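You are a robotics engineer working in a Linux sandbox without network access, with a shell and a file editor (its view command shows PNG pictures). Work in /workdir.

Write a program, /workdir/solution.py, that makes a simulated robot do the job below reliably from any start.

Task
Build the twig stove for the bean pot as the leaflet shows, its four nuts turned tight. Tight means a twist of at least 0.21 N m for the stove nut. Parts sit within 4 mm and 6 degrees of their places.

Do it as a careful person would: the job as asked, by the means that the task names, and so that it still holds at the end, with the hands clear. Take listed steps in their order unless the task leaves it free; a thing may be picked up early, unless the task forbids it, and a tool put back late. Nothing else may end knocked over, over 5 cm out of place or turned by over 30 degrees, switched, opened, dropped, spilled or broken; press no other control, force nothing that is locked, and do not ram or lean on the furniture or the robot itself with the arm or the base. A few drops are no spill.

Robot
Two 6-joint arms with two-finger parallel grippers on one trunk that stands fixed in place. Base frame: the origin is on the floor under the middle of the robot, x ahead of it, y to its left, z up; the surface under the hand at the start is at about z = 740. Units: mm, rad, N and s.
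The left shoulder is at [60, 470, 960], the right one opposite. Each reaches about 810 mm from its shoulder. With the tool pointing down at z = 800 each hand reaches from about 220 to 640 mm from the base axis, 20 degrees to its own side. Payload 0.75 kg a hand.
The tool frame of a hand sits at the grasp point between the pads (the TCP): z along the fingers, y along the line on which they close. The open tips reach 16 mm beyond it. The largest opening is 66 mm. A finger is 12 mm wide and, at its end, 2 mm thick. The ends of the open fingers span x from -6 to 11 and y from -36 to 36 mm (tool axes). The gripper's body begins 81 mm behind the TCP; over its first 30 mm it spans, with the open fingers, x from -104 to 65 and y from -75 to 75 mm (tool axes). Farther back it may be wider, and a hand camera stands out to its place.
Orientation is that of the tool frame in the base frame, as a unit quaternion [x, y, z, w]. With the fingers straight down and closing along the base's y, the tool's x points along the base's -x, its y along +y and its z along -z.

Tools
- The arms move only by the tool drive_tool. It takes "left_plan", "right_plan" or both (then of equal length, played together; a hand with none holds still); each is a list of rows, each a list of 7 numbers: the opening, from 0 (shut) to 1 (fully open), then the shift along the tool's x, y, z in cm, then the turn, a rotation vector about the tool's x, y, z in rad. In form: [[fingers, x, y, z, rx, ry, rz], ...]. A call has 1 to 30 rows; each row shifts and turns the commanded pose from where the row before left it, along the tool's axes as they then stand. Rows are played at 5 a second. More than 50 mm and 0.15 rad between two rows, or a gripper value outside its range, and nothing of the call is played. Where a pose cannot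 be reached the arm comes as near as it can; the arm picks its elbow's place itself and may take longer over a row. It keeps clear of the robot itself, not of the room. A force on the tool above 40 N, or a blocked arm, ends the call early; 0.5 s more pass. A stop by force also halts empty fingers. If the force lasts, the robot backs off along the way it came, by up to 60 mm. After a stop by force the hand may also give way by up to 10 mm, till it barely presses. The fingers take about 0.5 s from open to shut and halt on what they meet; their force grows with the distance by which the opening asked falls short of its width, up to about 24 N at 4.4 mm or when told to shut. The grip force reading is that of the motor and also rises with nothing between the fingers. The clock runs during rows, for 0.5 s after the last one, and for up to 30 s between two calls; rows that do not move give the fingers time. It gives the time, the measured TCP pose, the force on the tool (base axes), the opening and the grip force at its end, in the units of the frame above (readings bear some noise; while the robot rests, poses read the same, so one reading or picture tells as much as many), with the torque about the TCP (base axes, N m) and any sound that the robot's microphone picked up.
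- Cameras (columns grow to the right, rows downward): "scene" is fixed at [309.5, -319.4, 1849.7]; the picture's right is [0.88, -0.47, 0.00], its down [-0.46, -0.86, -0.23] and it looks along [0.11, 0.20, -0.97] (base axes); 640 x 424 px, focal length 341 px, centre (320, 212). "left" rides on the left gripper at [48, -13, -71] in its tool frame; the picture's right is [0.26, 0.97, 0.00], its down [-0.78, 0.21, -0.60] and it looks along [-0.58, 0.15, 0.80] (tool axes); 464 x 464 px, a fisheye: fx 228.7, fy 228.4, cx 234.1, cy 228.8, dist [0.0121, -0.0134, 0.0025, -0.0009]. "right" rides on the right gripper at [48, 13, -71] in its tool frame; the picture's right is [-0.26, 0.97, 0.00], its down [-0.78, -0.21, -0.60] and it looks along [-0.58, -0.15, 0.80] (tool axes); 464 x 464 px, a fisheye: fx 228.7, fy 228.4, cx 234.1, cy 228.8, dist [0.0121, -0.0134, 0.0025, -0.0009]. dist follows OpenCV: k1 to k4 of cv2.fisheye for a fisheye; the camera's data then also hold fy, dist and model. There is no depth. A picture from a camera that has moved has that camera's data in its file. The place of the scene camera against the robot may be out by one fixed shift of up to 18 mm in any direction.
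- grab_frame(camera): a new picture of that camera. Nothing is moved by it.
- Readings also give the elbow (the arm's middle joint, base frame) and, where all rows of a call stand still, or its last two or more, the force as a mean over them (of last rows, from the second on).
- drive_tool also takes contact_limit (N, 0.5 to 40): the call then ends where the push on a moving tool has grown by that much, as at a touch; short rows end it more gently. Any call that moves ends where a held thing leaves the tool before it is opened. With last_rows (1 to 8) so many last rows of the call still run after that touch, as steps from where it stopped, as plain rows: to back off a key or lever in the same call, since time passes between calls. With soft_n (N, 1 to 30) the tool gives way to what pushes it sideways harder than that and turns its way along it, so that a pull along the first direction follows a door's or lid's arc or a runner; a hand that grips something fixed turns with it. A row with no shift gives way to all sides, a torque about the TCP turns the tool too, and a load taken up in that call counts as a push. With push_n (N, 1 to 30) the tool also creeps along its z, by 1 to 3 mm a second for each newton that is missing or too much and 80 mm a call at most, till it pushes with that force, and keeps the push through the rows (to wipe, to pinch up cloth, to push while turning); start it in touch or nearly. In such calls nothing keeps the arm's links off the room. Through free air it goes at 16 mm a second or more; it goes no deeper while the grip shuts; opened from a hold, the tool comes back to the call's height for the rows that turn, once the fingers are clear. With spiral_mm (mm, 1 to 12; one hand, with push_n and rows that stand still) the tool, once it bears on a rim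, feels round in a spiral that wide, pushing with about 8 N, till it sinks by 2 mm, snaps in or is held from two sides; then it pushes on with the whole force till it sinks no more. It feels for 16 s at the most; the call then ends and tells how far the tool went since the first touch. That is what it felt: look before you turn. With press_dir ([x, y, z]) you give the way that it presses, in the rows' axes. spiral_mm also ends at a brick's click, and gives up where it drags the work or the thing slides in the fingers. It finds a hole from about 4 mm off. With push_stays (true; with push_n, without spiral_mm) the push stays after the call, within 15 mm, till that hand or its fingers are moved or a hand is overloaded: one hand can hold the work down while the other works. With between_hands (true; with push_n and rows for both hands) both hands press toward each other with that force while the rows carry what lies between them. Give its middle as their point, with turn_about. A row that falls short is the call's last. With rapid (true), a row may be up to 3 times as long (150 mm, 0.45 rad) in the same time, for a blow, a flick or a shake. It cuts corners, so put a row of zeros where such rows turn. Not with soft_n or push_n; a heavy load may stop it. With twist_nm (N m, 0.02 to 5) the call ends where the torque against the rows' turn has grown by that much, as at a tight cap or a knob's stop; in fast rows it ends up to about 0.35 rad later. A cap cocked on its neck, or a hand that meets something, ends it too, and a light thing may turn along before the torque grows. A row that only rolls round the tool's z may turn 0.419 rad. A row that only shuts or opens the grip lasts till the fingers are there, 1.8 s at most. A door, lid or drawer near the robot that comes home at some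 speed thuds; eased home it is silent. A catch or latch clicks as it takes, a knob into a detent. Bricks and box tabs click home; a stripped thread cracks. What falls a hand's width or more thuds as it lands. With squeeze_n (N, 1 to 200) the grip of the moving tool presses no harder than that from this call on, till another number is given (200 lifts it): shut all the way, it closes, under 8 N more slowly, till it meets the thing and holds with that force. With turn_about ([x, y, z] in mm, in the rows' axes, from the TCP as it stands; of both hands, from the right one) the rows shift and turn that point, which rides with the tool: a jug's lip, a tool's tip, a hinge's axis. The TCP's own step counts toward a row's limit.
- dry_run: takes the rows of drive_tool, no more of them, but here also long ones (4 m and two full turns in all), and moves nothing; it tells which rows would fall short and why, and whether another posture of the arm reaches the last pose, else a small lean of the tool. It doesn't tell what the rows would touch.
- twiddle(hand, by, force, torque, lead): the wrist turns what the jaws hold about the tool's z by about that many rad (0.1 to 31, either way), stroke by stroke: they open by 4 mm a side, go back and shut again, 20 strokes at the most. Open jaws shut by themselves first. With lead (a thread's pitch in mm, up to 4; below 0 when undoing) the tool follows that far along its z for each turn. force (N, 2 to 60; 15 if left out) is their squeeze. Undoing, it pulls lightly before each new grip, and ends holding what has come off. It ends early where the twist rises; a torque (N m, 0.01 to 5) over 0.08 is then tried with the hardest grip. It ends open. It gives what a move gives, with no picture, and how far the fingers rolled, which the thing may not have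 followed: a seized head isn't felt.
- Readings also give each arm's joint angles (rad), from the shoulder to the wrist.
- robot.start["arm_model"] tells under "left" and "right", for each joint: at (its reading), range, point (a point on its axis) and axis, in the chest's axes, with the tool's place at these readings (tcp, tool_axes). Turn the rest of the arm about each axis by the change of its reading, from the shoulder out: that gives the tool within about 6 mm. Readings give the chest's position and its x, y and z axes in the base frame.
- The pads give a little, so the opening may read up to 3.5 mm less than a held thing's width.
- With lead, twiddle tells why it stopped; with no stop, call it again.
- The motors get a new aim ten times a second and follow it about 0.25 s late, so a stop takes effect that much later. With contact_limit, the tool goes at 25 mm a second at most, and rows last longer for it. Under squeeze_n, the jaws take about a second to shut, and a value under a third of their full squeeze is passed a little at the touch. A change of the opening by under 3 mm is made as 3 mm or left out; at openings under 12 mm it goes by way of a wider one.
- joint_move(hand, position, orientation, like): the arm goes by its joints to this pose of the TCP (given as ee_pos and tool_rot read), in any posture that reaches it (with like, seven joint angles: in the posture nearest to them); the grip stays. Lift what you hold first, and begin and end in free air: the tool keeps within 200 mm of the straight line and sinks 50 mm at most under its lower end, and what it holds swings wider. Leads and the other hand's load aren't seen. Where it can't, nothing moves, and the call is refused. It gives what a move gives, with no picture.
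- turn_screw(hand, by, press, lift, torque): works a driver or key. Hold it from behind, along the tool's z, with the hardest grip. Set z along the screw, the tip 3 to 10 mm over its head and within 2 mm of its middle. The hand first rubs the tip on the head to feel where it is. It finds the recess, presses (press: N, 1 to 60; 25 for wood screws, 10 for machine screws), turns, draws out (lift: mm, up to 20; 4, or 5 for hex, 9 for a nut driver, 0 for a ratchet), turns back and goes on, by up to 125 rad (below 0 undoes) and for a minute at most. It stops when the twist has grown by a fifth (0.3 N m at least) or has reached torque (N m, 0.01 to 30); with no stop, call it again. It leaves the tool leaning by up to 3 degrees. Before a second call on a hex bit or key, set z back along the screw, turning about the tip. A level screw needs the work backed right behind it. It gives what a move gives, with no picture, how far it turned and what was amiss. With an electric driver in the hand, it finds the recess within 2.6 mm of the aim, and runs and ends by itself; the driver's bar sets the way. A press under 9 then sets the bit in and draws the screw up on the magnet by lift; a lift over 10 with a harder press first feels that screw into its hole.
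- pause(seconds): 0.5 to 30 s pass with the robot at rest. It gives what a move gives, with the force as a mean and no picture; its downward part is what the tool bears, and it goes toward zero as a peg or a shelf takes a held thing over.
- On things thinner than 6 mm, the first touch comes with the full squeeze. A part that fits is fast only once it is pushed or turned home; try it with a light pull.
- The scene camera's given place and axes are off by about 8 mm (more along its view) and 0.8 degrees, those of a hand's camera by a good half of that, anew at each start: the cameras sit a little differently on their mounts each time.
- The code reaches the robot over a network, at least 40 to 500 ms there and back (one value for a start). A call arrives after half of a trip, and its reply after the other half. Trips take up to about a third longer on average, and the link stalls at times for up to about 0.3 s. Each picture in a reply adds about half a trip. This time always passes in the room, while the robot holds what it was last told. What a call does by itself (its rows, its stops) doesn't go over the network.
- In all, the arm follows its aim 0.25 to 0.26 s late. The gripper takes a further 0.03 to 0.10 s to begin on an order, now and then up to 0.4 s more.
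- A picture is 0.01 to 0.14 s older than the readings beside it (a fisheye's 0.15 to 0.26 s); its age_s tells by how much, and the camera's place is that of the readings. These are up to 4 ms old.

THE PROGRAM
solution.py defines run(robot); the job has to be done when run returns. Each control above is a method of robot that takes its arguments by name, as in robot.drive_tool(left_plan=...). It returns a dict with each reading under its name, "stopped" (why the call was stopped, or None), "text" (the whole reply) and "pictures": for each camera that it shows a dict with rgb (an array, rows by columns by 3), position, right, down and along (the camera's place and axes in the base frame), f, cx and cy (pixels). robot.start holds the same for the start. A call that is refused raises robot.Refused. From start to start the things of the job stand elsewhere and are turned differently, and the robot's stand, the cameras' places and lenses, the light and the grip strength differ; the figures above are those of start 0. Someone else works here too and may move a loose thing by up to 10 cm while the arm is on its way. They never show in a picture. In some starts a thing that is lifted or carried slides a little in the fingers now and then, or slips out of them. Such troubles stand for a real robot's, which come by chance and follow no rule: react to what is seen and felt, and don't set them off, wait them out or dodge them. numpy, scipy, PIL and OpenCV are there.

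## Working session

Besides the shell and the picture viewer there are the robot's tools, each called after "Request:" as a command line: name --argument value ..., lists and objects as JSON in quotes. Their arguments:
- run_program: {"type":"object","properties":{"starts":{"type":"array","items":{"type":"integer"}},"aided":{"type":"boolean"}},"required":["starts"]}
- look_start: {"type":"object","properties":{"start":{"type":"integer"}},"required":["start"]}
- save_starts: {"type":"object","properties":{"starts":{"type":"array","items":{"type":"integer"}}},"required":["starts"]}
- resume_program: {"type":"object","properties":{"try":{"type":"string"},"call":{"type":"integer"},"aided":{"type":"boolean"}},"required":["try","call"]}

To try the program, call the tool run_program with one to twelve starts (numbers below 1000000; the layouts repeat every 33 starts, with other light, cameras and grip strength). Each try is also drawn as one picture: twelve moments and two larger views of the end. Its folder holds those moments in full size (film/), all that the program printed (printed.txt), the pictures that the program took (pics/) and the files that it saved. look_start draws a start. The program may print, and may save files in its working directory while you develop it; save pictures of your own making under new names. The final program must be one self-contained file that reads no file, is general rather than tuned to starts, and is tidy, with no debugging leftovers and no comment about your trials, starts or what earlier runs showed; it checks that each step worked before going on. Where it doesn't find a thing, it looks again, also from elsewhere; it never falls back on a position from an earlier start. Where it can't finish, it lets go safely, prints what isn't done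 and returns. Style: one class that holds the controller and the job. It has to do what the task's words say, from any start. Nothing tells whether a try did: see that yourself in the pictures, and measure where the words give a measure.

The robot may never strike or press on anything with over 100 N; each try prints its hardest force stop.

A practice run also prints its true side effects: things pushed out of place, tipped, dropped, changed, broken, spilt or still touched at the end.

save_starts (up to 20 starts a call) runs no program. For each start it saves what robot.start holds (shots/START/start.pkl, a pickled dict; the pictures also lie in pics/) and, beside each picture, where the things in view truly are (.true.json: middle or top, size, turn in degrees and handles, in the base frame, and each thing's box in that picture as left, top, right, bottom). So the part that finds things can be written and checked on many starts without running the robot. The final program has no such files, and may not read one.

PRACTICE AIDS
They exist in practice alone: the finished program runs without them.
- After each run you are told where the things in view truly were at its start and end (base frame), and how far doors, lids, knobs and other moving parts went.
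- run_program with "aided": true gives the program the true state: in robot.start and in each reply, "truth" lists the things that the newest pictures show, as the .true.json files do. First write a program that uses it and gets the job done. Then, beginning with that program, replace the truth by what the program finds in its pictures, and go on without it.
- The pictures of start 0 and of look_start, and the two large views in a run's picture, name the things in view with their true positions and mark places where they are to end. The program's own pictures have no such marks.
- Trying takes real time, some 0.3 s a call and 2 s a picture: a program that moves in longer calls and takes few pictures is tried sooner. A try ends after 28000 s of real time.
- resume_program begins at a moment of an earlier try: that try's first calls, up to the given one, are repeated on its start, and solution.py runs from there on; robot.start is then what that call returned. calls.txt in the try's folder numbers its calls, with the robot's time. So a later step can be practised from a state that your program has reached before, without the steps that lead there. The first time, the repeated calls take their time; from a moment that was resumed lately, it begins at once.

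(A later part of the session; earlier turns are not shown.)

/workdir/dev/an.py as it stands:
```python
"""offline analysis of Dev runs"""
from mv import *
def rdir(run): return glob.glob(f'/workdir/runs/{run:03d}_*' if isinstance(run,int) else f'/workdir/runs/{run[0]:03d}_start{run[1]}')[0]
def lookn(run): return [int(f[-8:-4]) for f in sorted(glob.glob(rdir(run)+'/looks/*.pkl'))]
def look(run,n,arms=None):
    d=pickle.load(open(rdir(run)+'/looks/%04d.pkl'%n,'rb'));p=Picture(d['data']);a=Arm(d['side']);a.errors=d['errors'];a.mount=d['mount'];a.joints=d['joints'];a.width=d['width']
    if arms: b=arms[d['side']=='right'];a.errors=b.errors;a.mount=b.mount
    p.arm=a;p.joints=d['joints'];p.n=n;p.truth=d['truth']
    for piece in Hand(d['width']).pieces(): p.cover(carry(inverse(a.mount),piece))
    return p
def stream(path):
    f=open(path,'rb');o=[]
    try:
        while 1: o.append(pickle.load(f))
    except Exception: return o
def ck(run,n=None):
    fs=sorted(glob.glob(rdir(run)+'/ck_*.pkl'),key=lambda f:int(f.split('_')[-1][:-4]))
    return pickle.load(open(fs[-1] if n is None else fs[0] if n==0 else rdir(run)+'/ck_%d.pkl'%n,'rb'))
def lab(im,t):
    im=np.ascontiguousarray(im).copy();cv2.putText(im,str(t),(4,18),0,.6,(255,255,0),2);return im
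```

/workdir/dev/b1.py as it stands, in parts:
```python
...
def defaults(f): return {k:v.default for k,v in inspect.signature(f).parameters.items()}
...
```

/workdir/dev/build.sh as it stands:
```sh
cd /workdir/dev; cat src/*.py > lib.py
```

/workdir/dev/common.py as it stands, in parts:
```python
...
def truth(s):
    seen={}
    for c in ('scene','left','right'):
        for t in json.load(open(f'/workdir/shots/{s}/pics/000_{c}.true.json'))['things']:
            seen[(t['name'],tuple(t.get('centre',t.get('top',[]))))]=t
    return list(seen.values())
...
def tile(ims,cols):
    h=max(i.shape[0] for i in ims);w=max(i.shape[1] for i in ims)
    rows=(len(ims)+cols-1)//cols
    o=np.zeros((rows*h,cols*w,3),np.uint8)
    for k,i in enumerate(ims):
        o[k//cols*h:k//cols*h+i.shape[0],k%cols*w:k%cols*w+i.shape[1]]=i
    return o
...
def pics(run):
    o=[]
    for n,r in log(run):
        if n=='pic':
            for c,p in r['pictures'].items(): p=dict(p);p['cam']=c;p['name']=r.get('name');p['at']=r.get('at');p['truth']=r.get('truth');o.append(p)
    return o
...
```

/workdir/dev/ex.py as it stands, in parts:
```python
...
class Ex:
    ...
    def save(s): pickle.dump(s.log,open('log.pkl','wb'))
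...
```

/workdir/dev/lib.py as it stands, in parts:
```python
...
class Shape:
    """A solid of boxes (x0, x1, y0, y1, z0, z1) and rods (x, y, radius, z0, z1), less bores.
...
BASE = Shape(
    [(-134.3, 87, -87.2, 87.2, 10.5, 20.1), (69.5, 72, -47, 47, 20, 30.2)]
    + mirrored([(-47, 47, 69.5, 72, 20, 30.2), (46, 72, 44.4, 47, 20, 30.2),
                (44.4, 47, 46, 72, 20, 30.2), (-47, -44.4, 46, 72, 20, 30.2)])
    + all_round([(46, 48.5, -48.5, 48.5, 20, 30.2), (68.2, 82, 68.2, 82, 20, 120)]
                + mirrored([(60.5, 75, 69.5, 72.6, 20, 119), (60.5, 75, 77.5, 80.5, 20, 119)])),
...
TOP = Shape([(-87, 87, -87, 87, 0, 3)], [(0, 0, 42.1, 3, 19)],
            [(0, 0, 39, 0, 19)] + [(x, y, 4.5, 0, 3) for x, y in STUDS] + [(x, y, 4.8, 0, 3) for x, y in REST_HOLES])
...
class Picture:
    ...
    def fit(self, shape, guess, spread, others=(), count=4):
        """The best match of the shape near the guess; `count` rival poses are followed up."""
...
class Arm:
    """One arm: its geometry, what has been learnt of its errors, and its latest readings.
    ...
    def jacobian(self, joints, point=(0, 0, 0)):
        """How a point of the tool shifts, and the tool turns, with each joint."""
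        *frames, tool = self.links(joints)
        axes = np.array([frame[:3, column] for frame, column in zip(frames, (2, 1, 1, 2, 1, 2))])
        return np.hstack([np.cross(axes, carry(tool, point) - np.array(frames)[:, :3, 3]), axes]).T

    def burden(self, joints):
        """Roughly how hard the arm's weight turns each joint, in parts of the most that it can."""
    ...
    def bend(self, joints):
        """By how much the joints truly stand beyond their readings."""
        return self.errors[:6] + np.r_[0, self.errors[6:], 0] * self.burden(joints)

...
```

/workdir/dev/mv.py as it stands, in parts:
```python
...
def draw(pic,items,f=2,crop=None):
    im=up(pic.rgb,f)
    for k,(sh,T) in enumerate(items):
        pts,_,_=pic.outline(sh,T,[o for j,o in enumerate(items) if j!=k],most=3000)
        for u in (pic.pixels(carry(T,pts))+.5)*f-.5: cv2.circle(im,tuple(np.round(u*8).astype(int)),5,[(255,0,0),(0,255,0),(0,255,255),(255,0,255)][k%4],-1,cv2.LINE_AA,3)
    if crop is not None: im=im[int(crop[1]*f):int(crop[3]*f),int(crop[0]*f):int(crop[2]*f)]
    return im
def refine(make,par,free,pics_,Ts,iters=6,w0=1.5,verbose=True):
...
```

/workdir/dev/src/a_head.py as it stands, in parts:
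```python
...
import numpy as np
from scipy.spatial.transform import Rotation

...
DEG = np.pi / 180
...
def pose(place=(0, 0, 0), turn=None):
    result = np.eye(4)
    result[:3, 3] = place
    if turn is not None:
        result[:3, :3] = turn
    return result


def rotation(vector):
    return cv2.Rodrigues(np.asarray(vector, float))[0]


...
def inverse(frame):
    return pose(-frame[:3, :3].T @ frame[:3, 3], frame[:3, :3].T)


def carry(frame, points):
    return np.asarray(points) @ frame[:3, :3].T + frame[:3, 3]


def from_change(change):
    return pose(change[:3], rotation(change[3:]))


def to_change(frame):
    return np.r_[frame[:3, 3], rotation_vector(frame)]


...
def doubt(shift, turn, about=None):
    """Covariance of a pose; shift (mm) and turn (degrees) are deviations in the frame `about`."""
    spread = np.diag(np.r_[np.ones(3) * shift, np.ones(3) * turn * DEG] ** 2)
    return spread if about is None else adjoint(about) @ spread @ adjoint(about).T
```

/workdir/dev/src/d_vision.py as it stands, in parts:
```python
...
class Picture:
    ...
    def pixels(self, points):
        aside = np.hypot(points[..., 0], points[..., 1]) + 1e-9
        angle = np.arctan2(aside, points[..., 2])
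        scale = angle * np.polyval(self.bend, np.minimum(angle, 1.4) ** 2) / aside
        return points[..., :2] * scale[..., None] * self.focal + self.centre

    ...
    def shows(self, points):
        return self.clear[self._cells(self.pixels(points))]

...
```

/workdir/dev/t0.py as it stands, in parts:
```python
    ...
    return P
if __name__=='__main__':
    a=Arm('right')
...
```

Request:
run_program --starts '[2,10,11,18,21,29]' --aided true

```text
start 2: the program ran to its end; ended at 61 s after 34 calls; force stops 0; side effects: none; picture: runs/010_start2/film.png
truly, at the start (base frame, mm): stove base middle [519.0, -8.0, 821.0], turned -90.0 degrees; ash pan middle [577.0, 157.0, 763.0], turned -90.0 degrees; fire grate middle [452.0, 157.0, 766.0], turned -90.0 degrees; fire brick middle [562.0, -138.0, 795.0], turned 0.0 degrees; fire brick middle [562.0, -186.0, 795.0], turned 0.0 degrees; fire brick middle [562.0, -234.0, 795.0], turned 0.0 degrees; stove wall middle [557.0, -401.0, 801.0], turned 0.0 degrees; stove wall middle [557.0, -361.0, 801.0], turned 0.0 degrees; stove wall middle [557.0, -321.0, 801.0], turned 0.0 degrees; stove front middle [557.0, -281.0, 801.0], turned 0.0 degrees; stove top middle [542.0, 320.0, 771.0], turned -90.0 degrees; pot rest middle [360.0, -48.0, 774.0], turned 103.0 degrees; pot rest middle [314.0, -29.0, 762.0], turned 118.0 degrees; pot rest middle [596.0, -466.0, 749.0], turned 0.0 degrees; pot rest middle [364.0, -344.0, 774.0], turned 6.0 degrees; twig bar middle [326.0, -386.0, 764.0], turned -170.0 degrees
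truly, at the end (base frame, mm): stove base middle [519.0, -8.0, 821.0], turned -90.0 degrees; ash pan middle [577.0, 157.0, 763.0], turned -90.0 degrees; fire grate middle [452.0, 157.0, 766.0], turned -90.0 degrees; fire brick middle [562.0, -138.0, 795.0], turned 0.0 degrees; fire brick middle [562.0, -186.0, 795.0], turned 0.0 degrees; fire brick middle [562.0, -234.0, 795.0], turned 0.0 degrees; stove wall middle [557.0, -401.0, 801.0], turned 0.0 degrees; stove wall middle [557.0, -361.0, 801.0], turned 0.0 degrees; stove wall middle [557.0, -321.0, 801.0], turned 0.0 degrees; stove front middle [557.0, -281.0, 801.0], turned 0.0 degrees; stove top middle [542.0, 320.0, 771.0], turned -90.0 degrees; pot rest middle [360.0, -48.0, 774.0], turned 103.0 degrees; pot rest middle [314.0, -29.0, 762.0], turned 118.0 degrees; pot rest middle [596.0, -466.0, 749.0], turned 0.0 degrees; pot rest middle [364.0, -344.0, 774.0], turned 6.0 degrees; twig bar middle [326.0, -386.0, 764.0], turned -170.0 degrees

start 10: the program ran to its end; ended at 60 s after 34 calls; force stops 0; side effects: none; picture: runs/010_start10/film.png
truly, at the start (base frame, mm): stove base middle [400.0, -96.0, 821.0], turned 92.0 degrees; ash pan middle [477.0, 57.0, 763.0], turned -90.0 degrees; fire grate middle [352.0, 57.0, 766.0], turned -90.0 degrees; fire brick middle [462.0, -238.0, 795.0], turned 0.0 degrees; fire brick middle [462.0, -286.0, 795.0], turned 0.0 degrees; fire brick middle [462.0, -334.0, 795.0], turned 0.0 degrees; stove wall middle [457.0, -501.0, 801.0], turned 0.0 degrees; stove wall middle [457.0, -461.0, 801.0], turned 0.0 degrees; stove wall middle [457.0, -421.0, 801.0], turned 0.0 degrees; stove front middle [457.0, -381.0, 801.0], turned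 0.0 degrees; stove top middle [442.0, 220.0, 771.0], turned -90.0 degrees; pot rest middle [328.0, -479.0, 774.0], turned 89.0 degrees; pot rest middle [389.0, -227.0, 774.0], turned 63.0 degrees; pot rest middle [259.0, -88.0, 774.0], turned -7.0 degrees; pot rest middle [395.0, -529.0, 774.0], turned -67.0 degrees; twig bar middle [259.0, -461.0, 770.0], turned 28.0 degrees
truly, at the end (base frame, mm): stove base middle [400.0, -96.0, 821.0], turned 92.0 degrees; ash pan middle [477.0, 57.0, 763.0], turned -90.0 degrees; fire grate middle [352.0, 57.0, 766.0], turned -90.0 degrees; fire brick middle [462.0, -238.0, 795.0], turned 0.0 degrees; fire brick middle [462.0, -286.0, 795.0], turned 0.0 degrees; fire brick middle [462.0, -334.0, 795.0], turned 0.0 degrees; stove wall middle [457.0, -501.0, 801.0], turned 0.0 degrees; stove wall middle [457.0, -461.0, 801.0], turned 0.0 degrees; stove wall middle [457.0, -421.0, 801.0], turned 0.0 degrees; stove front middle [457.0, -381.0, 801.0], turned 0.0 degrees; stove top middle [442.0, 220.0, 771.0], turned -90.0 degrees; pot rest middle [328.0, -479.0, 774.0], turned 89.0 degrees; pot rest middle [389.0, -227.0, 774.0], turned 63.0 degrees; pot rest middle [259.0, -88.0, 774.0], turned -7.0 degrees; pot rest middle [395.0, -529.0, 774.0], turned -67.0 degrees; twig bar middle [259.0, -461.0, 770.0], turned 28.0 degrees

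start 11: the program ran to its end; ended at 59 s after 34 calls; force stops 0; side effects: none; picture: runs/010_start11/film.png
truly, at the start (base frame, mm): stove base middle [418.0, 6.0, 821.0], turned -91.0 degrees; ash pan middle [478.0, 170.0, 763.0], turned -91.0 degrees; fire grate middle [359.0, 163.0, 766.0], turned 88.0 degrees; fire brick middle [460.0, -125.0, 795.0], turned -1.0 degrees; fire brick middle [460.0, -173.0, 795.0], turned -1.0 degrees; fire brick middle [460.0, -221.0, 795.0], turned -1.0 degrees; stove wall middle [453.0, -388.0, 801.0], turned -1.0 degrees; stove wall middle [453.0, -348.0, 801.0], turned -1.0 degrees; stove wall middle [454.0, -308.0, 801.0], turned -1.0 degrees; stove front middle [454.0, -268.0, 801.0], turned -1.0 degrees; stove top middle [445.0, 333.0, 771.0], turned -91.0 degrees; pot rest middle [232.0, 11.0, 774.0], turned 125.0 degrees; pot rest middle [245.0, -451.0, 762.0], turned 6.0 degrees; pot rest middle [263.0, -65.0, 774.0], turned 174.0 degrees; pot rest middle [400.0, -456.0, 749.0], turned 179.0 degrees; twig bar middle [322.0, -426.0, 755.0], turned 159.0 degrees
truly, at the end (base frame, mm): stove base middle [418.0, 6.0, 821.0], turned -91.0 degrees; ash pan middle [478.0, 170.0, 763.0], turned -91.0 degrees; fire grate middle [359.0, 163.0, 766.0], turned 88.0 degrees; fire brick middle [460.0, -125.0, 795.0], turned -1.0 degrees; fire brick middle [460.0, -173.0, 795.0], turned -1.0 degrees; fire brick middle [460.0, -221.0, 795.0], turned -1.0 degrees; stove wall middle [453.0, -388.0, 801.0], turned -1.0 degrees; stove wall middle [453.0, -348.0, 801.0], turned -1.0 degrees; stove wall middle [454.0, -308.0, 801.0], turned -1.0 degrees; stove front middle [454.0, -268.0, 801.0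], turned -1.0 degrees; stove top middle [445.0, 333.0, 771.0], turned -91.0 degrees; pot rest middle [232.0, 11.0, 774.0], turned 125.0 degrees; pot rest middle [245.0, -451.0, 762.0], turned 6.0 degrees; pot rest middle [263.0, -65.0, 774.0], turned 174.0 degrees; pot rest middle [400.0, -456.0, 749.0], turned 179.0 degrees; twig bar middle [322.0, -426.0, 755.0], turned 159.0 degrees

start 18: the program ran to its end; ended at 59 s after 34 calls; force stops 0; side effects: none; picture: runs/010_start18/film.png
truly, at the start (base frame, mm): stove base middle [391.0, -56.0, 816.0], turned -91.0 degrees; ash pan middle [572.0, 102.0, 763.0], turned -89.0 degrees; fire grate middle [447.0, 100.0, 766.0], turned -89.0 degrees; fire brick middle [562.0, -193.0, 795.0], turned 1.0 degrees; fire brick middle [562.0, -241.0, 795.0], turned 1.0 degrees; fire brick middle [563.0, -289.0, 795.0], turned 1.0 degrees; stove wall middle [561.0, -456.0, 801.0], turned 1.0 degrees; stove wall middle [560.0, -416.0, 801.0], turned 1.0 degrees; stove wall middle [559.0, -376.0, 801.0], turned 1.0 degrees; stove front middle [559.0, -336.0, 801.0], turned 1.0 degrees; stove top middle [535.0, 265.0, 771.0], turned -89.0 degrees; pot rest middle [325.0, -353.0, 774.0], turned -37.0 degrees; pot rest middle [521.0, -501.0, 762.0], turned -163.0 degrees; pot rest middle [473.0, -178.0, 774.0], turned -61.0 degrees; pot rest middle [585.0, -70.0, 774.0], turned -61.0 degrees; twig bar middle [644.0, -267.0, 764.0], turned 53.0 degrees
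truly, at the end (base frame, mm): stove base middle [391.0, -56.0, 816.0], turned -91.0 degrees; ash pan middle [572.0, 102.0, 763.0], turned -89.0 degrees; fire grate middle [447.0, 100.0, 766.0], turned -89.0 degrees; fire brick middle [562.0, -193.0, 795.0], turned 1.0 degrees; fire brick middle [562.0, -241.0, 795.0], turned 1.0 degrees; fire brick middle [563.0, -289.0, 795.0], turned 1.0 degrees; stove wall middle [561.0, -456.0, 801.0], turned 1.0 degrees; stove wall middle [560.0, -416.0, 801.0], turned 1.0 degrees; stove wall middle [559.0, -376.0, 801.0], turned 1.0 degrees; stove front middle [559.0, -336.0, 801.0], turned 1.0 degrees; stove top middle [535.0, 265.0, 771.0], turned -89.0 degrees; pot rest middle [325.0, -353.0, 774.0], turned -37.0 degrees; pot rest middle [521.0, -501.0, 762.0], turned -163.0 degrees; pot rest middle [473.0, -178.0, 774.0], turned -61.0 degrees; pot rest middle [585.0, -70.0, 774.0], turned -61.0 degrees; twig bar middle [644.0, -267.0, 764.0], turned 53.0 degrees

start 21: the program ran to its end; ended at 63 s after 34 calls; force stops 0; side effects: none; picture: runs/010_start21/film.png
truly, at the start (base frame, mm): stove base middle [457.0, -44.0, 821.0], turned -91.0 degrees; ash pan middle [400.0, 119.0, 763.0], turned -148.0 degrees; fire grate middle [268.0, -23.0, 761.0], turned -178.0 degrees; fire brick middle [498.0, -175.0, 795.0], turned -1.0 degrees; fire brick middle [497.0, -223.0, 795.0], turned -1.0 degrees; fire brick middle [496.0, -271.0, 795.0], turned -1.0 degrees; stove wall middle [488.0, -438.0, 801.0], turned -1.0 degrees; stove wall middle [489.0, -398.0, 801.0], turned -1.0 degrees; stove wall middle [490.0, -358.0, 801.0], turned -1.0 degrees; stove front middle [490.0, -318.0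, 801.0], turned -1.0 degrees; stove top middle [487.0, 283.0, 771.0], turned -91.0 degrees; pot rest middle [282.0, -369.0, 774.0], turned 140.0 degrees; pot rest middle [532.0, -501.0, 762.0], turned -151.0 degrees; pot rest middle [380.0, -181.0, 774.0], turned 70.0 degrees; pot rest middle [279.0, -280.0, 774.0], turned 138.0 degrees; twig bar middle [306.0, -479.0, 764.0], turned -52.0 degrees
truly, at the end (base frame, mm): stove base middle [457.0, -44.0, 821.0], turned -91.0 degrees; ash pan middle [400.0, 119.0, 763.0], turned -148.0 degrees; fire grate middle [268.0, -23.0, 761.0], turned -178.0 degrees; fire brick middle [498.0, -175.0, 795.0], turned -1.0 degrees; fire brick middle [497.0, -223.0, 795.0], turned -1.0 degrees; fire brick middle [496.0, -271.0, 795.0], turned -1.0 degrees; stove wall middle [488.0, -438.0, 801.0], turned -1.0 degrees; stove wall middle [489.0, -398.0, 801.0], turned -1.0 degrees; stove wall middle [490.0, -358.0, 801.0], turned -1.0 degrees; stove front middle [490.0, -318.0, 801.0], turned -1.0 degrees; stove top middle [487.0, 283.0, 771.0], turned -91.0 degrees; pot rest middle [282.0, -369.0, 774.0], turned 140.0 degrees; pot rest middle [532.0, -501.0, 762.0], turned -151.0 degrees; pot rest middle [380.0, -181.0, 774.0], turned 70.0 degrees; pot rest middle [279.0, -280.0, 774.0], turned 138.0 degrees; twig bar middle [306.0, -479.0, 764.0], turned -52.0 degrees

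start 29: the program ran to its end; ended at 57 s after 34 calls; force stops 0; side effects: none; picture: runs/010_start29/film.png
truly, at the start (base frame, mm): stove base middle [519.0, -13.0, 821.0], turned -90.0 degrees; ash pan middle [578.0, 152.0, 763.0], turned -90.0 degrees; fire grate middle [400.0, 162.0, 766.0], turned -165.0 degrees; fire brick middle [562.0, -143.0, 795.0], turned 0.0 degrees; fire brick middle [562.0, -191.0, 795.0], turned 0.0 degrees; fire brick middle [562.0, -239.0, 795.0], turned 0.0 degrees; stove wall middle [556.0, -406.0, 801.0], turned 0.0 degrees; stove wall middle [556.0, -366.0, 801.0], turned 0.0 degrees; stove wall middle [556.0, -326.0, 801.0], turned 0.0 degrees; stove front middle [556.0, -286.0, 801.0], turned 0.0 degrees; stove top middle [544.0, 315.0, 771.0], turned -90.0 degrees; pot rest middle [430.0, -164.0, 774.0], turned 171.0 degrees; pot rest middle [336.0, -204.0, 774.0], turned 129.0 degrees; pot rest middle [330.0, -334.0, 774.0], turned -91.0 degrees; pot rest middle [670.0, -247.0, 750.0], turned 103.0 degrees; twig bar middle [322.0, -401.0, 764.0], turned -142.0 degrees
truly, at the end (base frame, mm): stove base middle [519.0, -13.0, 821.0], turned -90.0 degrees; ash pan middle [578.0, 152.0, 763.0], turned -90.0 degrees; fire grate middle [400.0, 162.0, 766.0], turned -165.0 degrees; fire brick middle [562.0, -143.0, 795.0], turned 0.0 degrees; fire brick middle [562.0, -191.0, 795.0], turned 0.0 degrees; fire brick middle [562.0, -239.0, 795.0], turned 0.0 degrees; stove wall middle [556.0, -406.0, 801.0], turned 0.0 degrees; stove wall middle [556.0, -366.0, 801.0], turned 0.0 degrees; stove wall middle [556.0, -326.0, 801.0], turned 0.0 degrees; stove front middle [556.0, -286.0, 801.0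], turned 0.0 degrees; stove top middle [544.0, 315.0, 771.0], turned -90.0 degrees; pot rest middle [430.0, -164.0, 774.0], turned 171.0 degrees; pot rest middle [336.0, -204.0, 774.0], turned 129.0 degrees; pot rest middle [330.0, -334.0, 774.0], turned -91.0 degrees; pot rest middle [670.0, -247.0, 750.0], turned 103.0 degrees; twig bar middle [322.0, -401.0, 764.0], turned -142.0 degrees
```

```bash
cd /workdir/dev; python3 -c "
from an import *
r=(10,2)
save('a.png',tile([lab(look(r,n).rgb,n) for n in lookn(r)],4))"
```

```text
(no output)
```

View /workdir/view/a.png

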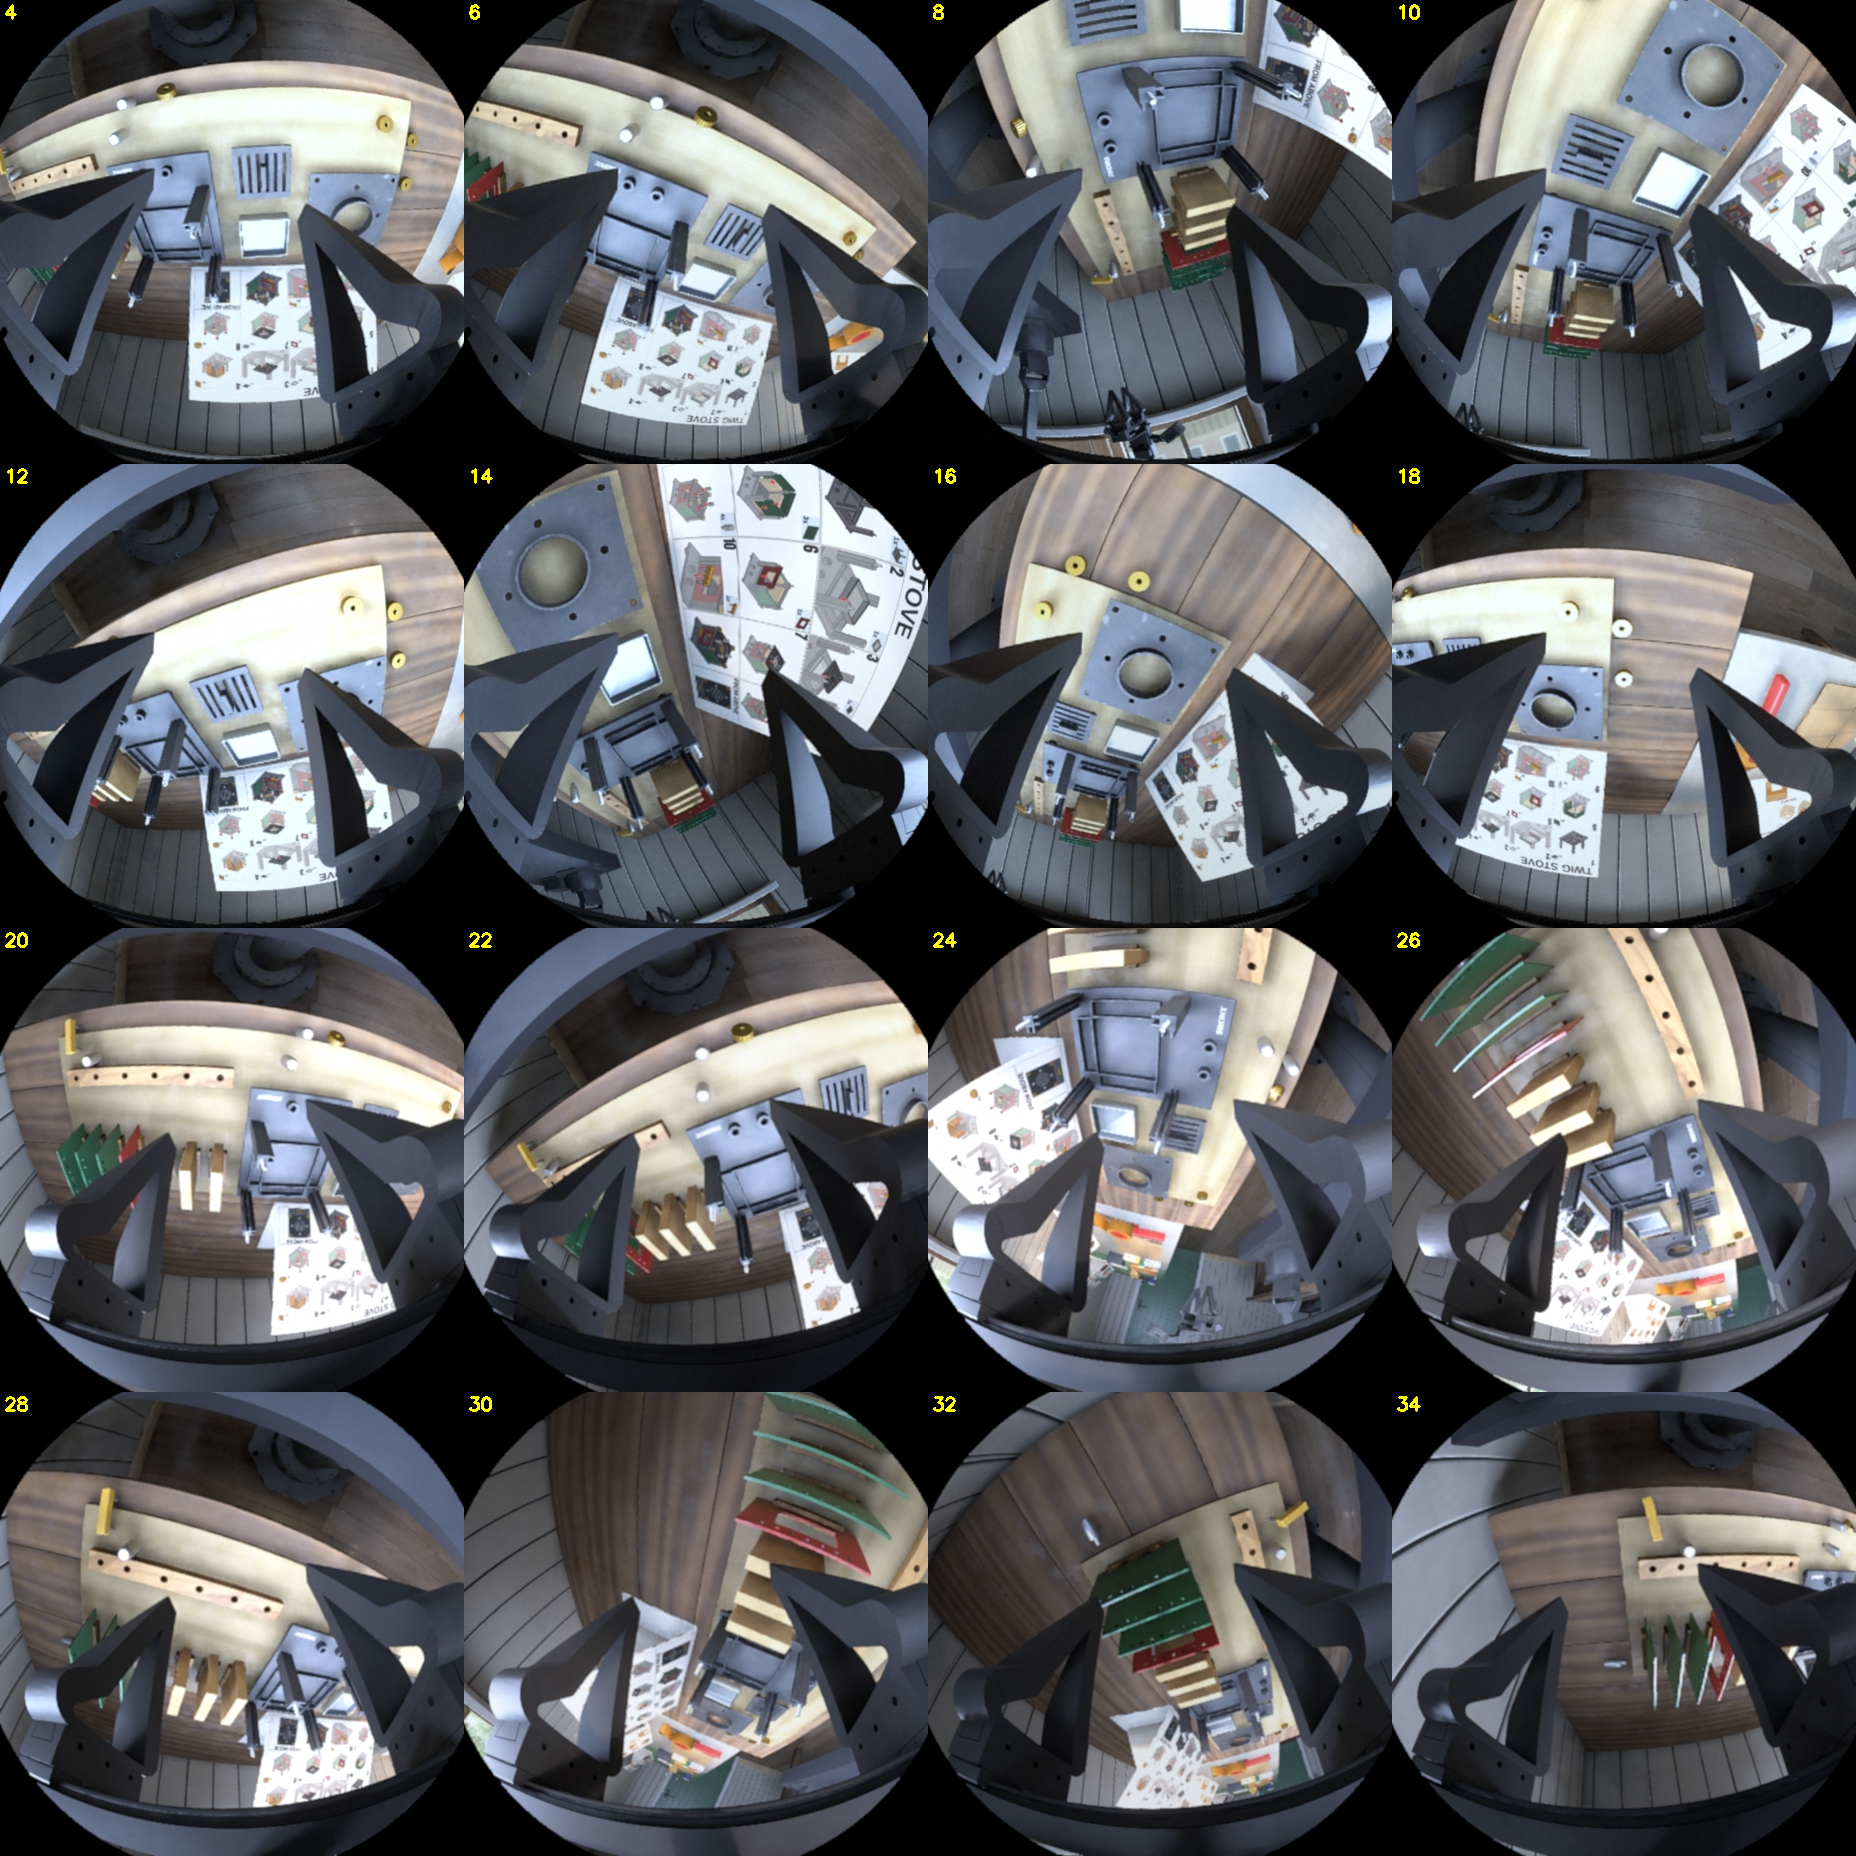

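```bash
cd /workdir/dev; cat > src/f_calib.py <<'E'
class Calibration:
    """Finds the arms' errors and the poses of large things together, from pictures of those things."""

    def __init__(self, arms):
        self.arms, self.things, self.sightings = arms, [], []
        self.firmness = np.diag(np.tile(Arm.ERROR_SPREAD, 2) ** -2)
        self.spread = np.linalg.inv(self.firmness)

    def include(self, thing, spread):
        self.things.append((thing, thing.pose))
        self.firmness, self.spread = block_diag(self.firmness, np.linalg.inv(spread)), block_diag(self.spread, spread)

    def expect(self, picture, thing):
        """The thing's pose in the camera's frame, its slope by the unknowns, and its own scatter."""
        arm, frame = picture.arm, inverse(picture.frame) @ thing.pose
        bent = picture.joints + arm.bend(picture.joints)
        motion = arm.jacobian(bent, (arm.mount @ frame)[:3, 3])
        motion = -np.kron(np.eye(2), thing.pose[:3, :3].T) @ motion
        slope = np.zeros((6, len(self.spread)))
        first, second = 10 * self.arms.index(arm), 20 + 6 * [each for each, _ in self.things].index(thing)
        slope[:, first:first + 10] = np.hstack([motion, (motion * arm.burden(picture.joints))[:, 1:5]])
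        slope[:, second:second + 6] = np.eye(6)
        return frame, slope, doubt(0.7, 0.17, inverse(frame))

    def sight(self, picture, thing, others):
        """Looks for the thing where it is expected, and learns from it if it shows well."""
        frame, slope, scatter = self.expect(picture, thing)
        others = [(other.shape, inverse(picture.frame) @ other.pose) for other in others if other is not thing]
        match = picture.fit(thing.shape, frame, slope @ self.spread @ slope.T + 4 * scatter, others)
        if match.share > 0.33 and match.length > 450:
            self.sightings.append((picture, thing, match))
            self.solve()
        return match

    def solve(self):
        for _ in range(2):
            state = np.concatenate([arm.errors for arm in self.arms]
                                   + [to_change(inverse(first) @ thing.pose) for thing, first in self.things])
            information, pull = self.firmness.copy(), -self.firmness @ state
            self.misses = [] #DEV
            for picture, thing, match in self.sightings:
                frame, slope, scatter = self.expect(picture, thing)
                miss = to_change(inverse(frame) @ match.frame)
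                weight = np.linalg.inv(4 * np.linalg.inv(match.information + 1e-4 * np.eye(6)) + scatter)
                self.misses.append(miss @ weight @ miss) #DEV
                weight /= 1 + (miss @ weight @ miss / 25) ** 2 * (match is not self.sightings[-1][2])
                information += slope.T @ weight @ slope
                pull += slope.T @ weight @ miss
            self.spread = np.linalg.inv(information)
            change = self.spread @ pull
            for arm, part in zip(self.arms, change[:20].reshape(2, 10)):
                arm.errors = arm.errors + part
            for (thing, _), part in zip(self.things, change[20:].reshape(-1, 6)):
                thing.pose = thing.pose @ from_change(part)


E
sed -i 's/^from scipy.spatial.transform import Rotation/from scipy.linalg import block_diag\nfrom scipy.spatial.transform import Rotation/' src/a_head.py; sh build.sh
cat > c1.py <<'E'
from an import *
class Th:
    def __init__(s,shape,p): s.shape=shape;s.pose=p
def tb(s):
    t=[t for t in truth(s) if t['name']=='stove base'][0];u=[t for t in truth(s) if t['name']=='stove top'][0]
    return pose((*t['centre'][:2],752),rotation(Z*(t['yaw']+90)*DEG))@pose((23.5,0,0)),pose((*u['centre'][:2],762),rotation(Z*(u['yaw']+90)*DEG))
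def rect(p,z,x0,x1,y0,y1,r=1.):
    ys,xs=np.meshgrid(np.arange(y1,y0,-r),np.arange(x1,x0,-r));pts=carry(inverse(p.frame),np.stack([xs,ys,0*xs+z],-1))
    return cv2.remap(p.rgb,p.pixels(pts).astype(np.float32),None,cv2.INTER_CUBIC)*p.shows(pts)[...,None].astype(np.uint8)
def cal(r):
    P=[look(r,n) for n in lookn(r)];arms=(P[0].arm,P[-1].arm)
    for p in P: p.arm=arms[p.arm.side=='right']
    c=Calibration(arms);B,T=tb(r[1]);B=Th(BASE,B);T=Th(TOP,T)
    c.include(B,doubt(.4,.1));c.include(T,doubt(.4,.1));sh=[]
    for k in range(2):
      c.sightings=[]
      for p in [P[i] for i in(2,1,0,3,4,5,6,7,10,9,8,11,12,13,14,15)]:
        for t in(B,T): m=c.sight(p,t,[B,T]);k and sh.append('%.2f/%d'%(m.share,m.length))
    return P,c,arms,sh
if __name__=='__main__':
    for s in (29,2):
        P,c,arms,sh=cal((10,s));print(*sh);print(np.round(c.misses,1));print([np.round(a.errors*1000) for a in arms])
    def grid(im,x1,y1,r):
        im=np.ascontiguousarray(im)
        for v in range(-500,500,20):
            cv2.line(im,(0,int((x1-v)/r)),(8,int((x1-v)/r)),(0,255,255));cv2.putText(im,str(v),(8,int((x1-v)/r)+4),0,.35,(0,255,255))
        return im
    med=lambda L:np.nan_to_num(np.nanmedian(np.where(np.array(L)>0,L,np.nan),0)).astype(np.uint8)
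    save('a.png',np.vstack([med([rect(p,752,519-250,519+150,-8-470,-8+470,.5) for p in P]),np.hstack([rect(P[11],772,519-200,519+150,-8-470,-8,.5),rect(P[15],772,519-200,519+150,-8-470,-8,.5)])]))
E
python3 c1.py 2>&1 | grep -v -i warn
```

```text
0.65/3636 0.00/0 0.58/2117 0.61/264 0.58/2281 0.70/618 0.59/2935 0.71/1432 0.54/2478 0.67/374 0.59/2725 0.84/1193 0.63/2097 0.70/1209 0.81/88 0.58/840 0.68/3776 0.68/704 0.62/2106 0.71/498 0.63/2405 0.74/60 0.58/3044 0.67/496 0.61/2223 0.00/0 0.57/2710 0.70/444 0.58/2044 0.69/330 0.68/166 0.00/0
[1.3 0.5 0.8 2.1 0.3 1.9 1.2 1.5 1.5 0.2 3.7 0.6 1.7 0.2 0.8 3.  0.9 0.6 1.9 0.7 1.7 0.7]
[array([-11., -13.,  -0.,  17., -20., -11.,   4.,   8.,  -0.,  12.]), array([ 17.,  -9.,   1., -32., -18.,  37.,   6.,   1.,  -0.,   8.])]
0.63/3713 0.00/0 0.55/2190 0.55/266 0.55/2341 0.67/622 0.55/2922 0.68/1365 0.52/2465 0.65/384 0.58/2718 0.80/1206 0.58/2082 0.68/1220 0.73/140 0.61/854 0.58/3630 0.54/612 0.57/1966 0.55/278 0.56/2284 0.00/0 0.52/2892 0.55/498 0.49/2328 0.51/42 0.46/2614 0.56/430 0.44/2059 0.58/324 0.82/126 0.00/0
[1.4 1.2 0.8 2.5 0.2 2.4 0.8 2.8 1.3 0.5 6.1 1.7 2.4 0.5 3.8 1.6 0.7 0.2 1.1 1.3 1.7]
[array([ -8., -30.,  13.,   3., -39., -11.,  10.,  10.,  -1.,   4.]), array([-15.,  -7.,  -5.,  37.,   9., -19.,   1.,   5.,  -1.,   7.])]
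```

View /workdir/view/a.png

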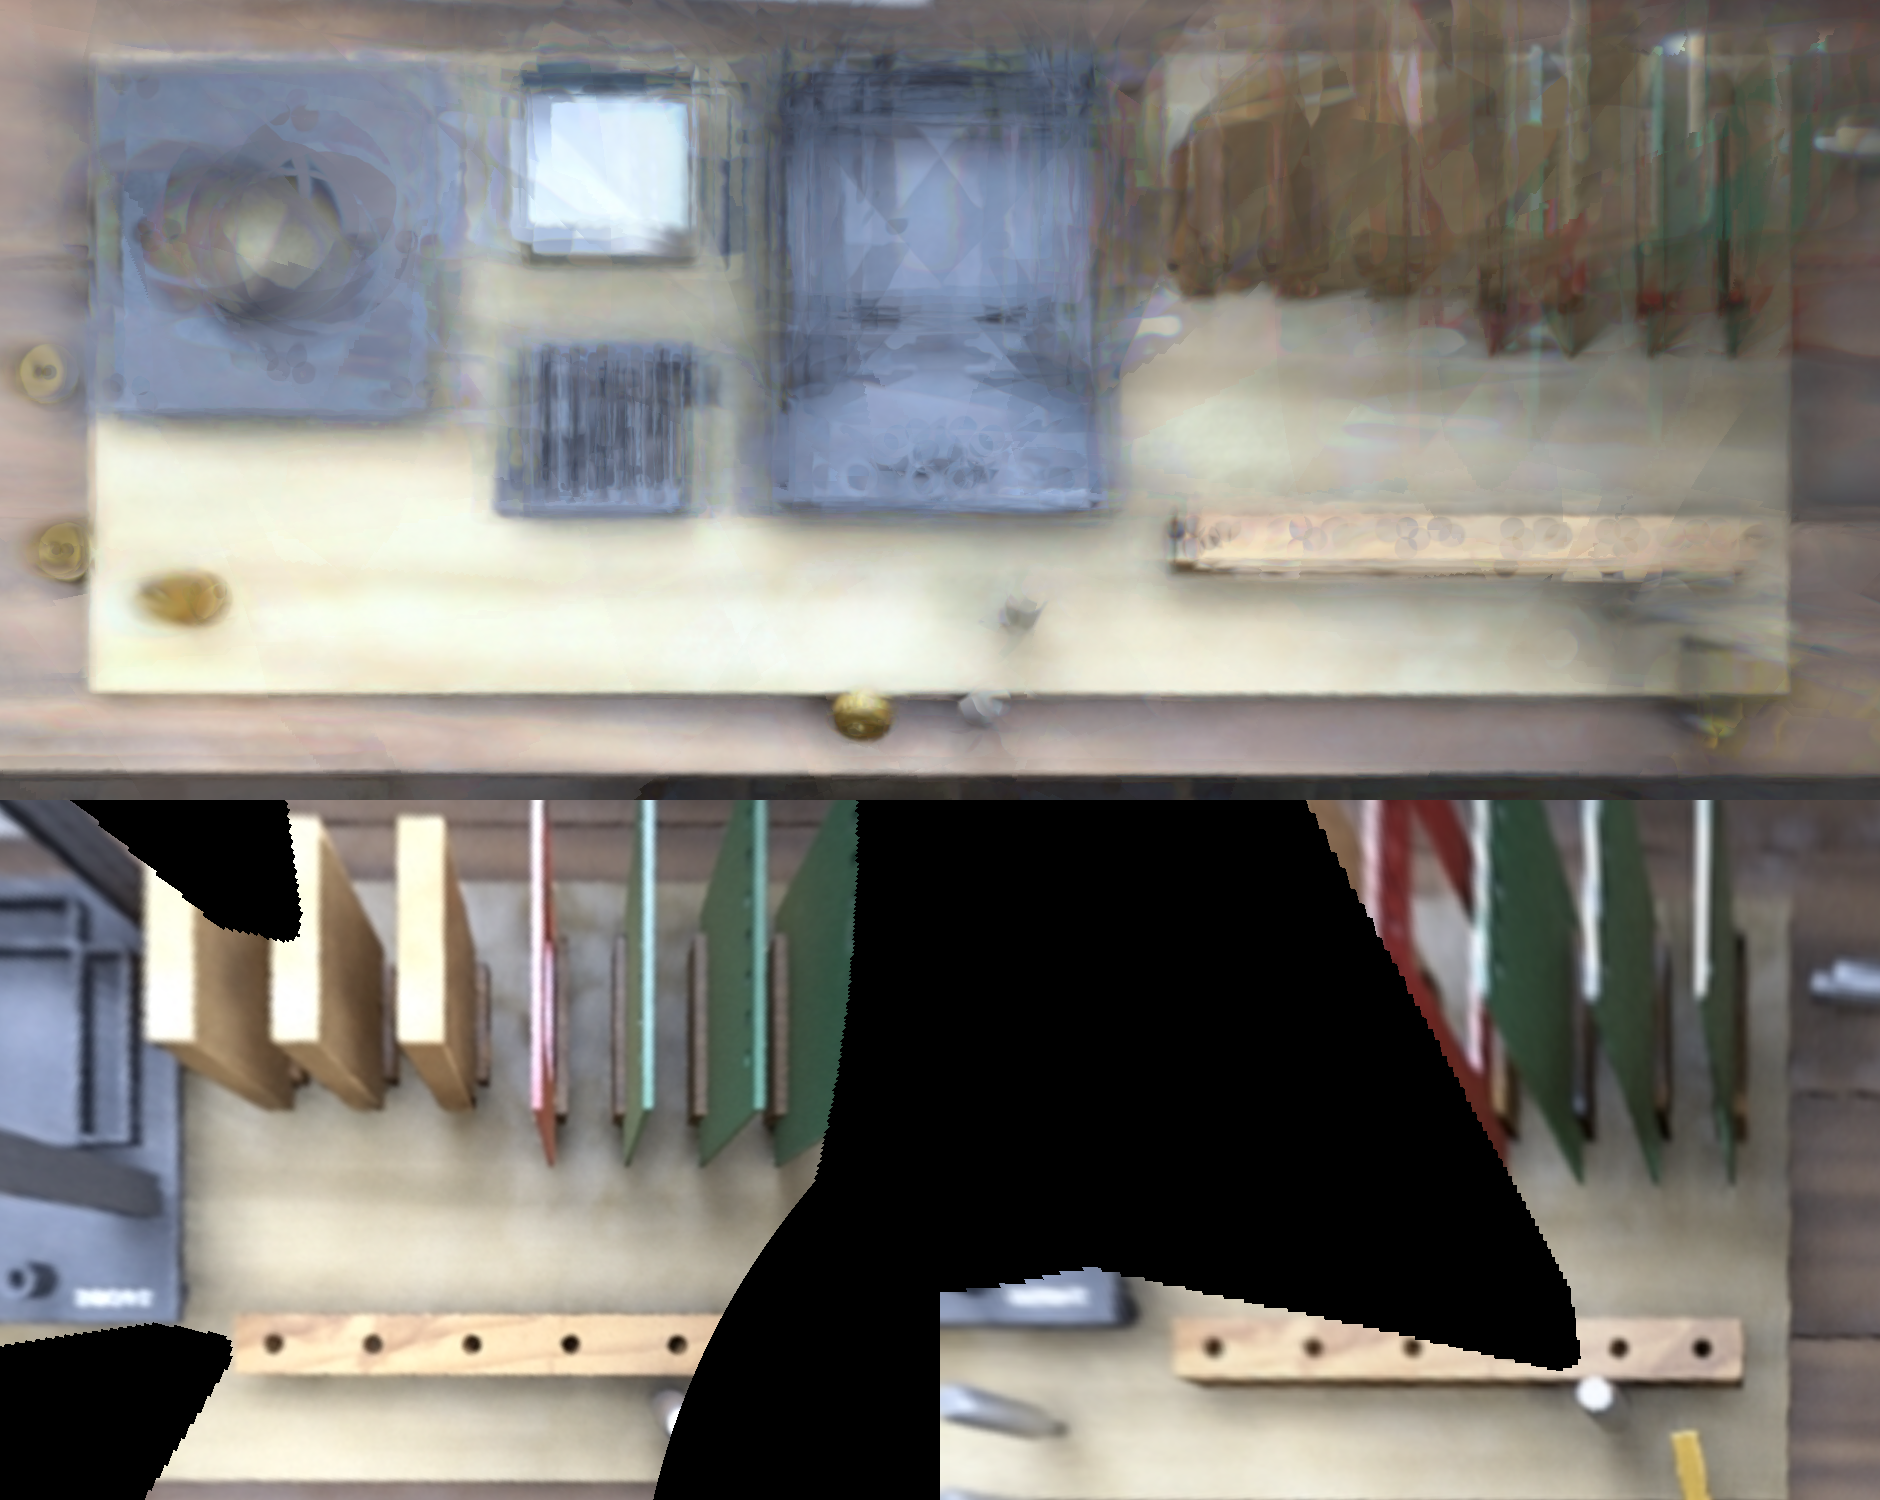

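```bash
cd /workdir/dev; cat > m3.py <<'E'
from c1 import *
from b1 import defaults
def board(hx=160,hy=425,sx=-86,sw=15,s0=-117,s1=-401,sh=16,r=4.7,h0=-137,hp=50,b0=-339,wl=45,wi=2,wo=7,wh=20,bl=30,bi=10,bo=15,bh=20):
    B=[(-hx,hx,-hy,hy,-12,0),(sx-sw,sx+sw,s0,s1,0,sh)]
    for a in(-1,1):
        B+=[(75-wl,75+wl,y+a*wi,y+a*wo,0,wh) for y in(-273,-313,-353,-393)]+[(80-bl,80+bl,y+a*bi,y+a*bo,0,bh) for y in(-130,-178,-226)]
    B+=[(8,142,y-1.5,y+1.5,0,99) for y in(-273,-313,-353,-393)]+[(37,123,y-9,y+9,0,86) for y in(-130,-178,-226)]
    return Shape(B,(),[(sx,y,r,1,sh) for y in(h0,h0-hp,h0-2*hp,h0-3*hp,b0,b0-42)])
P,c,arms,sh=cal((10,29));P=P[8:]
W=pose((519-36.5,-13,752));Ts=[p.fit(board(),inverse(p.frame)@W,doubt(2,.5)).frame for p in P]
par=defaults(board);free=[k for k in par if k not in('hy',)]
par=refine(board,par,free,P,Ts,8,w0=2)
print([to_change(p.frame@T) for p,T in zip(P,Ts)][:4])
ims=[draw(P[i],[(board(**par),Ts[i])],2,(0,0,464,300)) for i in(3,4)]
Q=pics(6)[26:36]
cr=lambda im,x,y,n:cv2.resize(im[y:y+n,x:x+n],(464,464),interpolation=cv2.INTER_CUBIC)
ims+=[np.hstack([cr(Q[7]['rgb'],228,0,90),cr(Q[9]['rgb'],100,0,264)]),np.hstack([cr(Q[8]['rgb'],100,0,264),cr(Q[4]['rgb'],25,80,90)])]
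save('a.png',tile(ims,2)[:1064])
E
python3 m3.py
```

```text
{'hx': 160.15, 'sx': -85.38, 'sw': 14.97, 's0': -114.96, 's1': -401.31, 'sh': 15.52, 'r': 4.47, 'h0': -135.05, 'hp': 50.18, 'b0': -339.59, 'wl': 44.79, 'wi': 1.15, 'wo': 5.46, 'wh': 19.68, 'bl': 29.27, 'bi': 11.56, 'bo': 16.23, 'bh': 16.92} [0.73 0.72 0.69 0.67 0.72 0.63 0.72 0.68]
[array([483.15, -13.13, 751.01,   0.  ,   0.  ,  -0.  ]), array([481.8 , -12.92, 751.69,   0.  ,   0.01,  -0.  ]), array([483.95, -13.46, 751.65,  -0.  ,   0.  ,  -0.  ]), array([483.24, -13.42, 746.72,  -0.02,   0.01,  -0.  ])]
```

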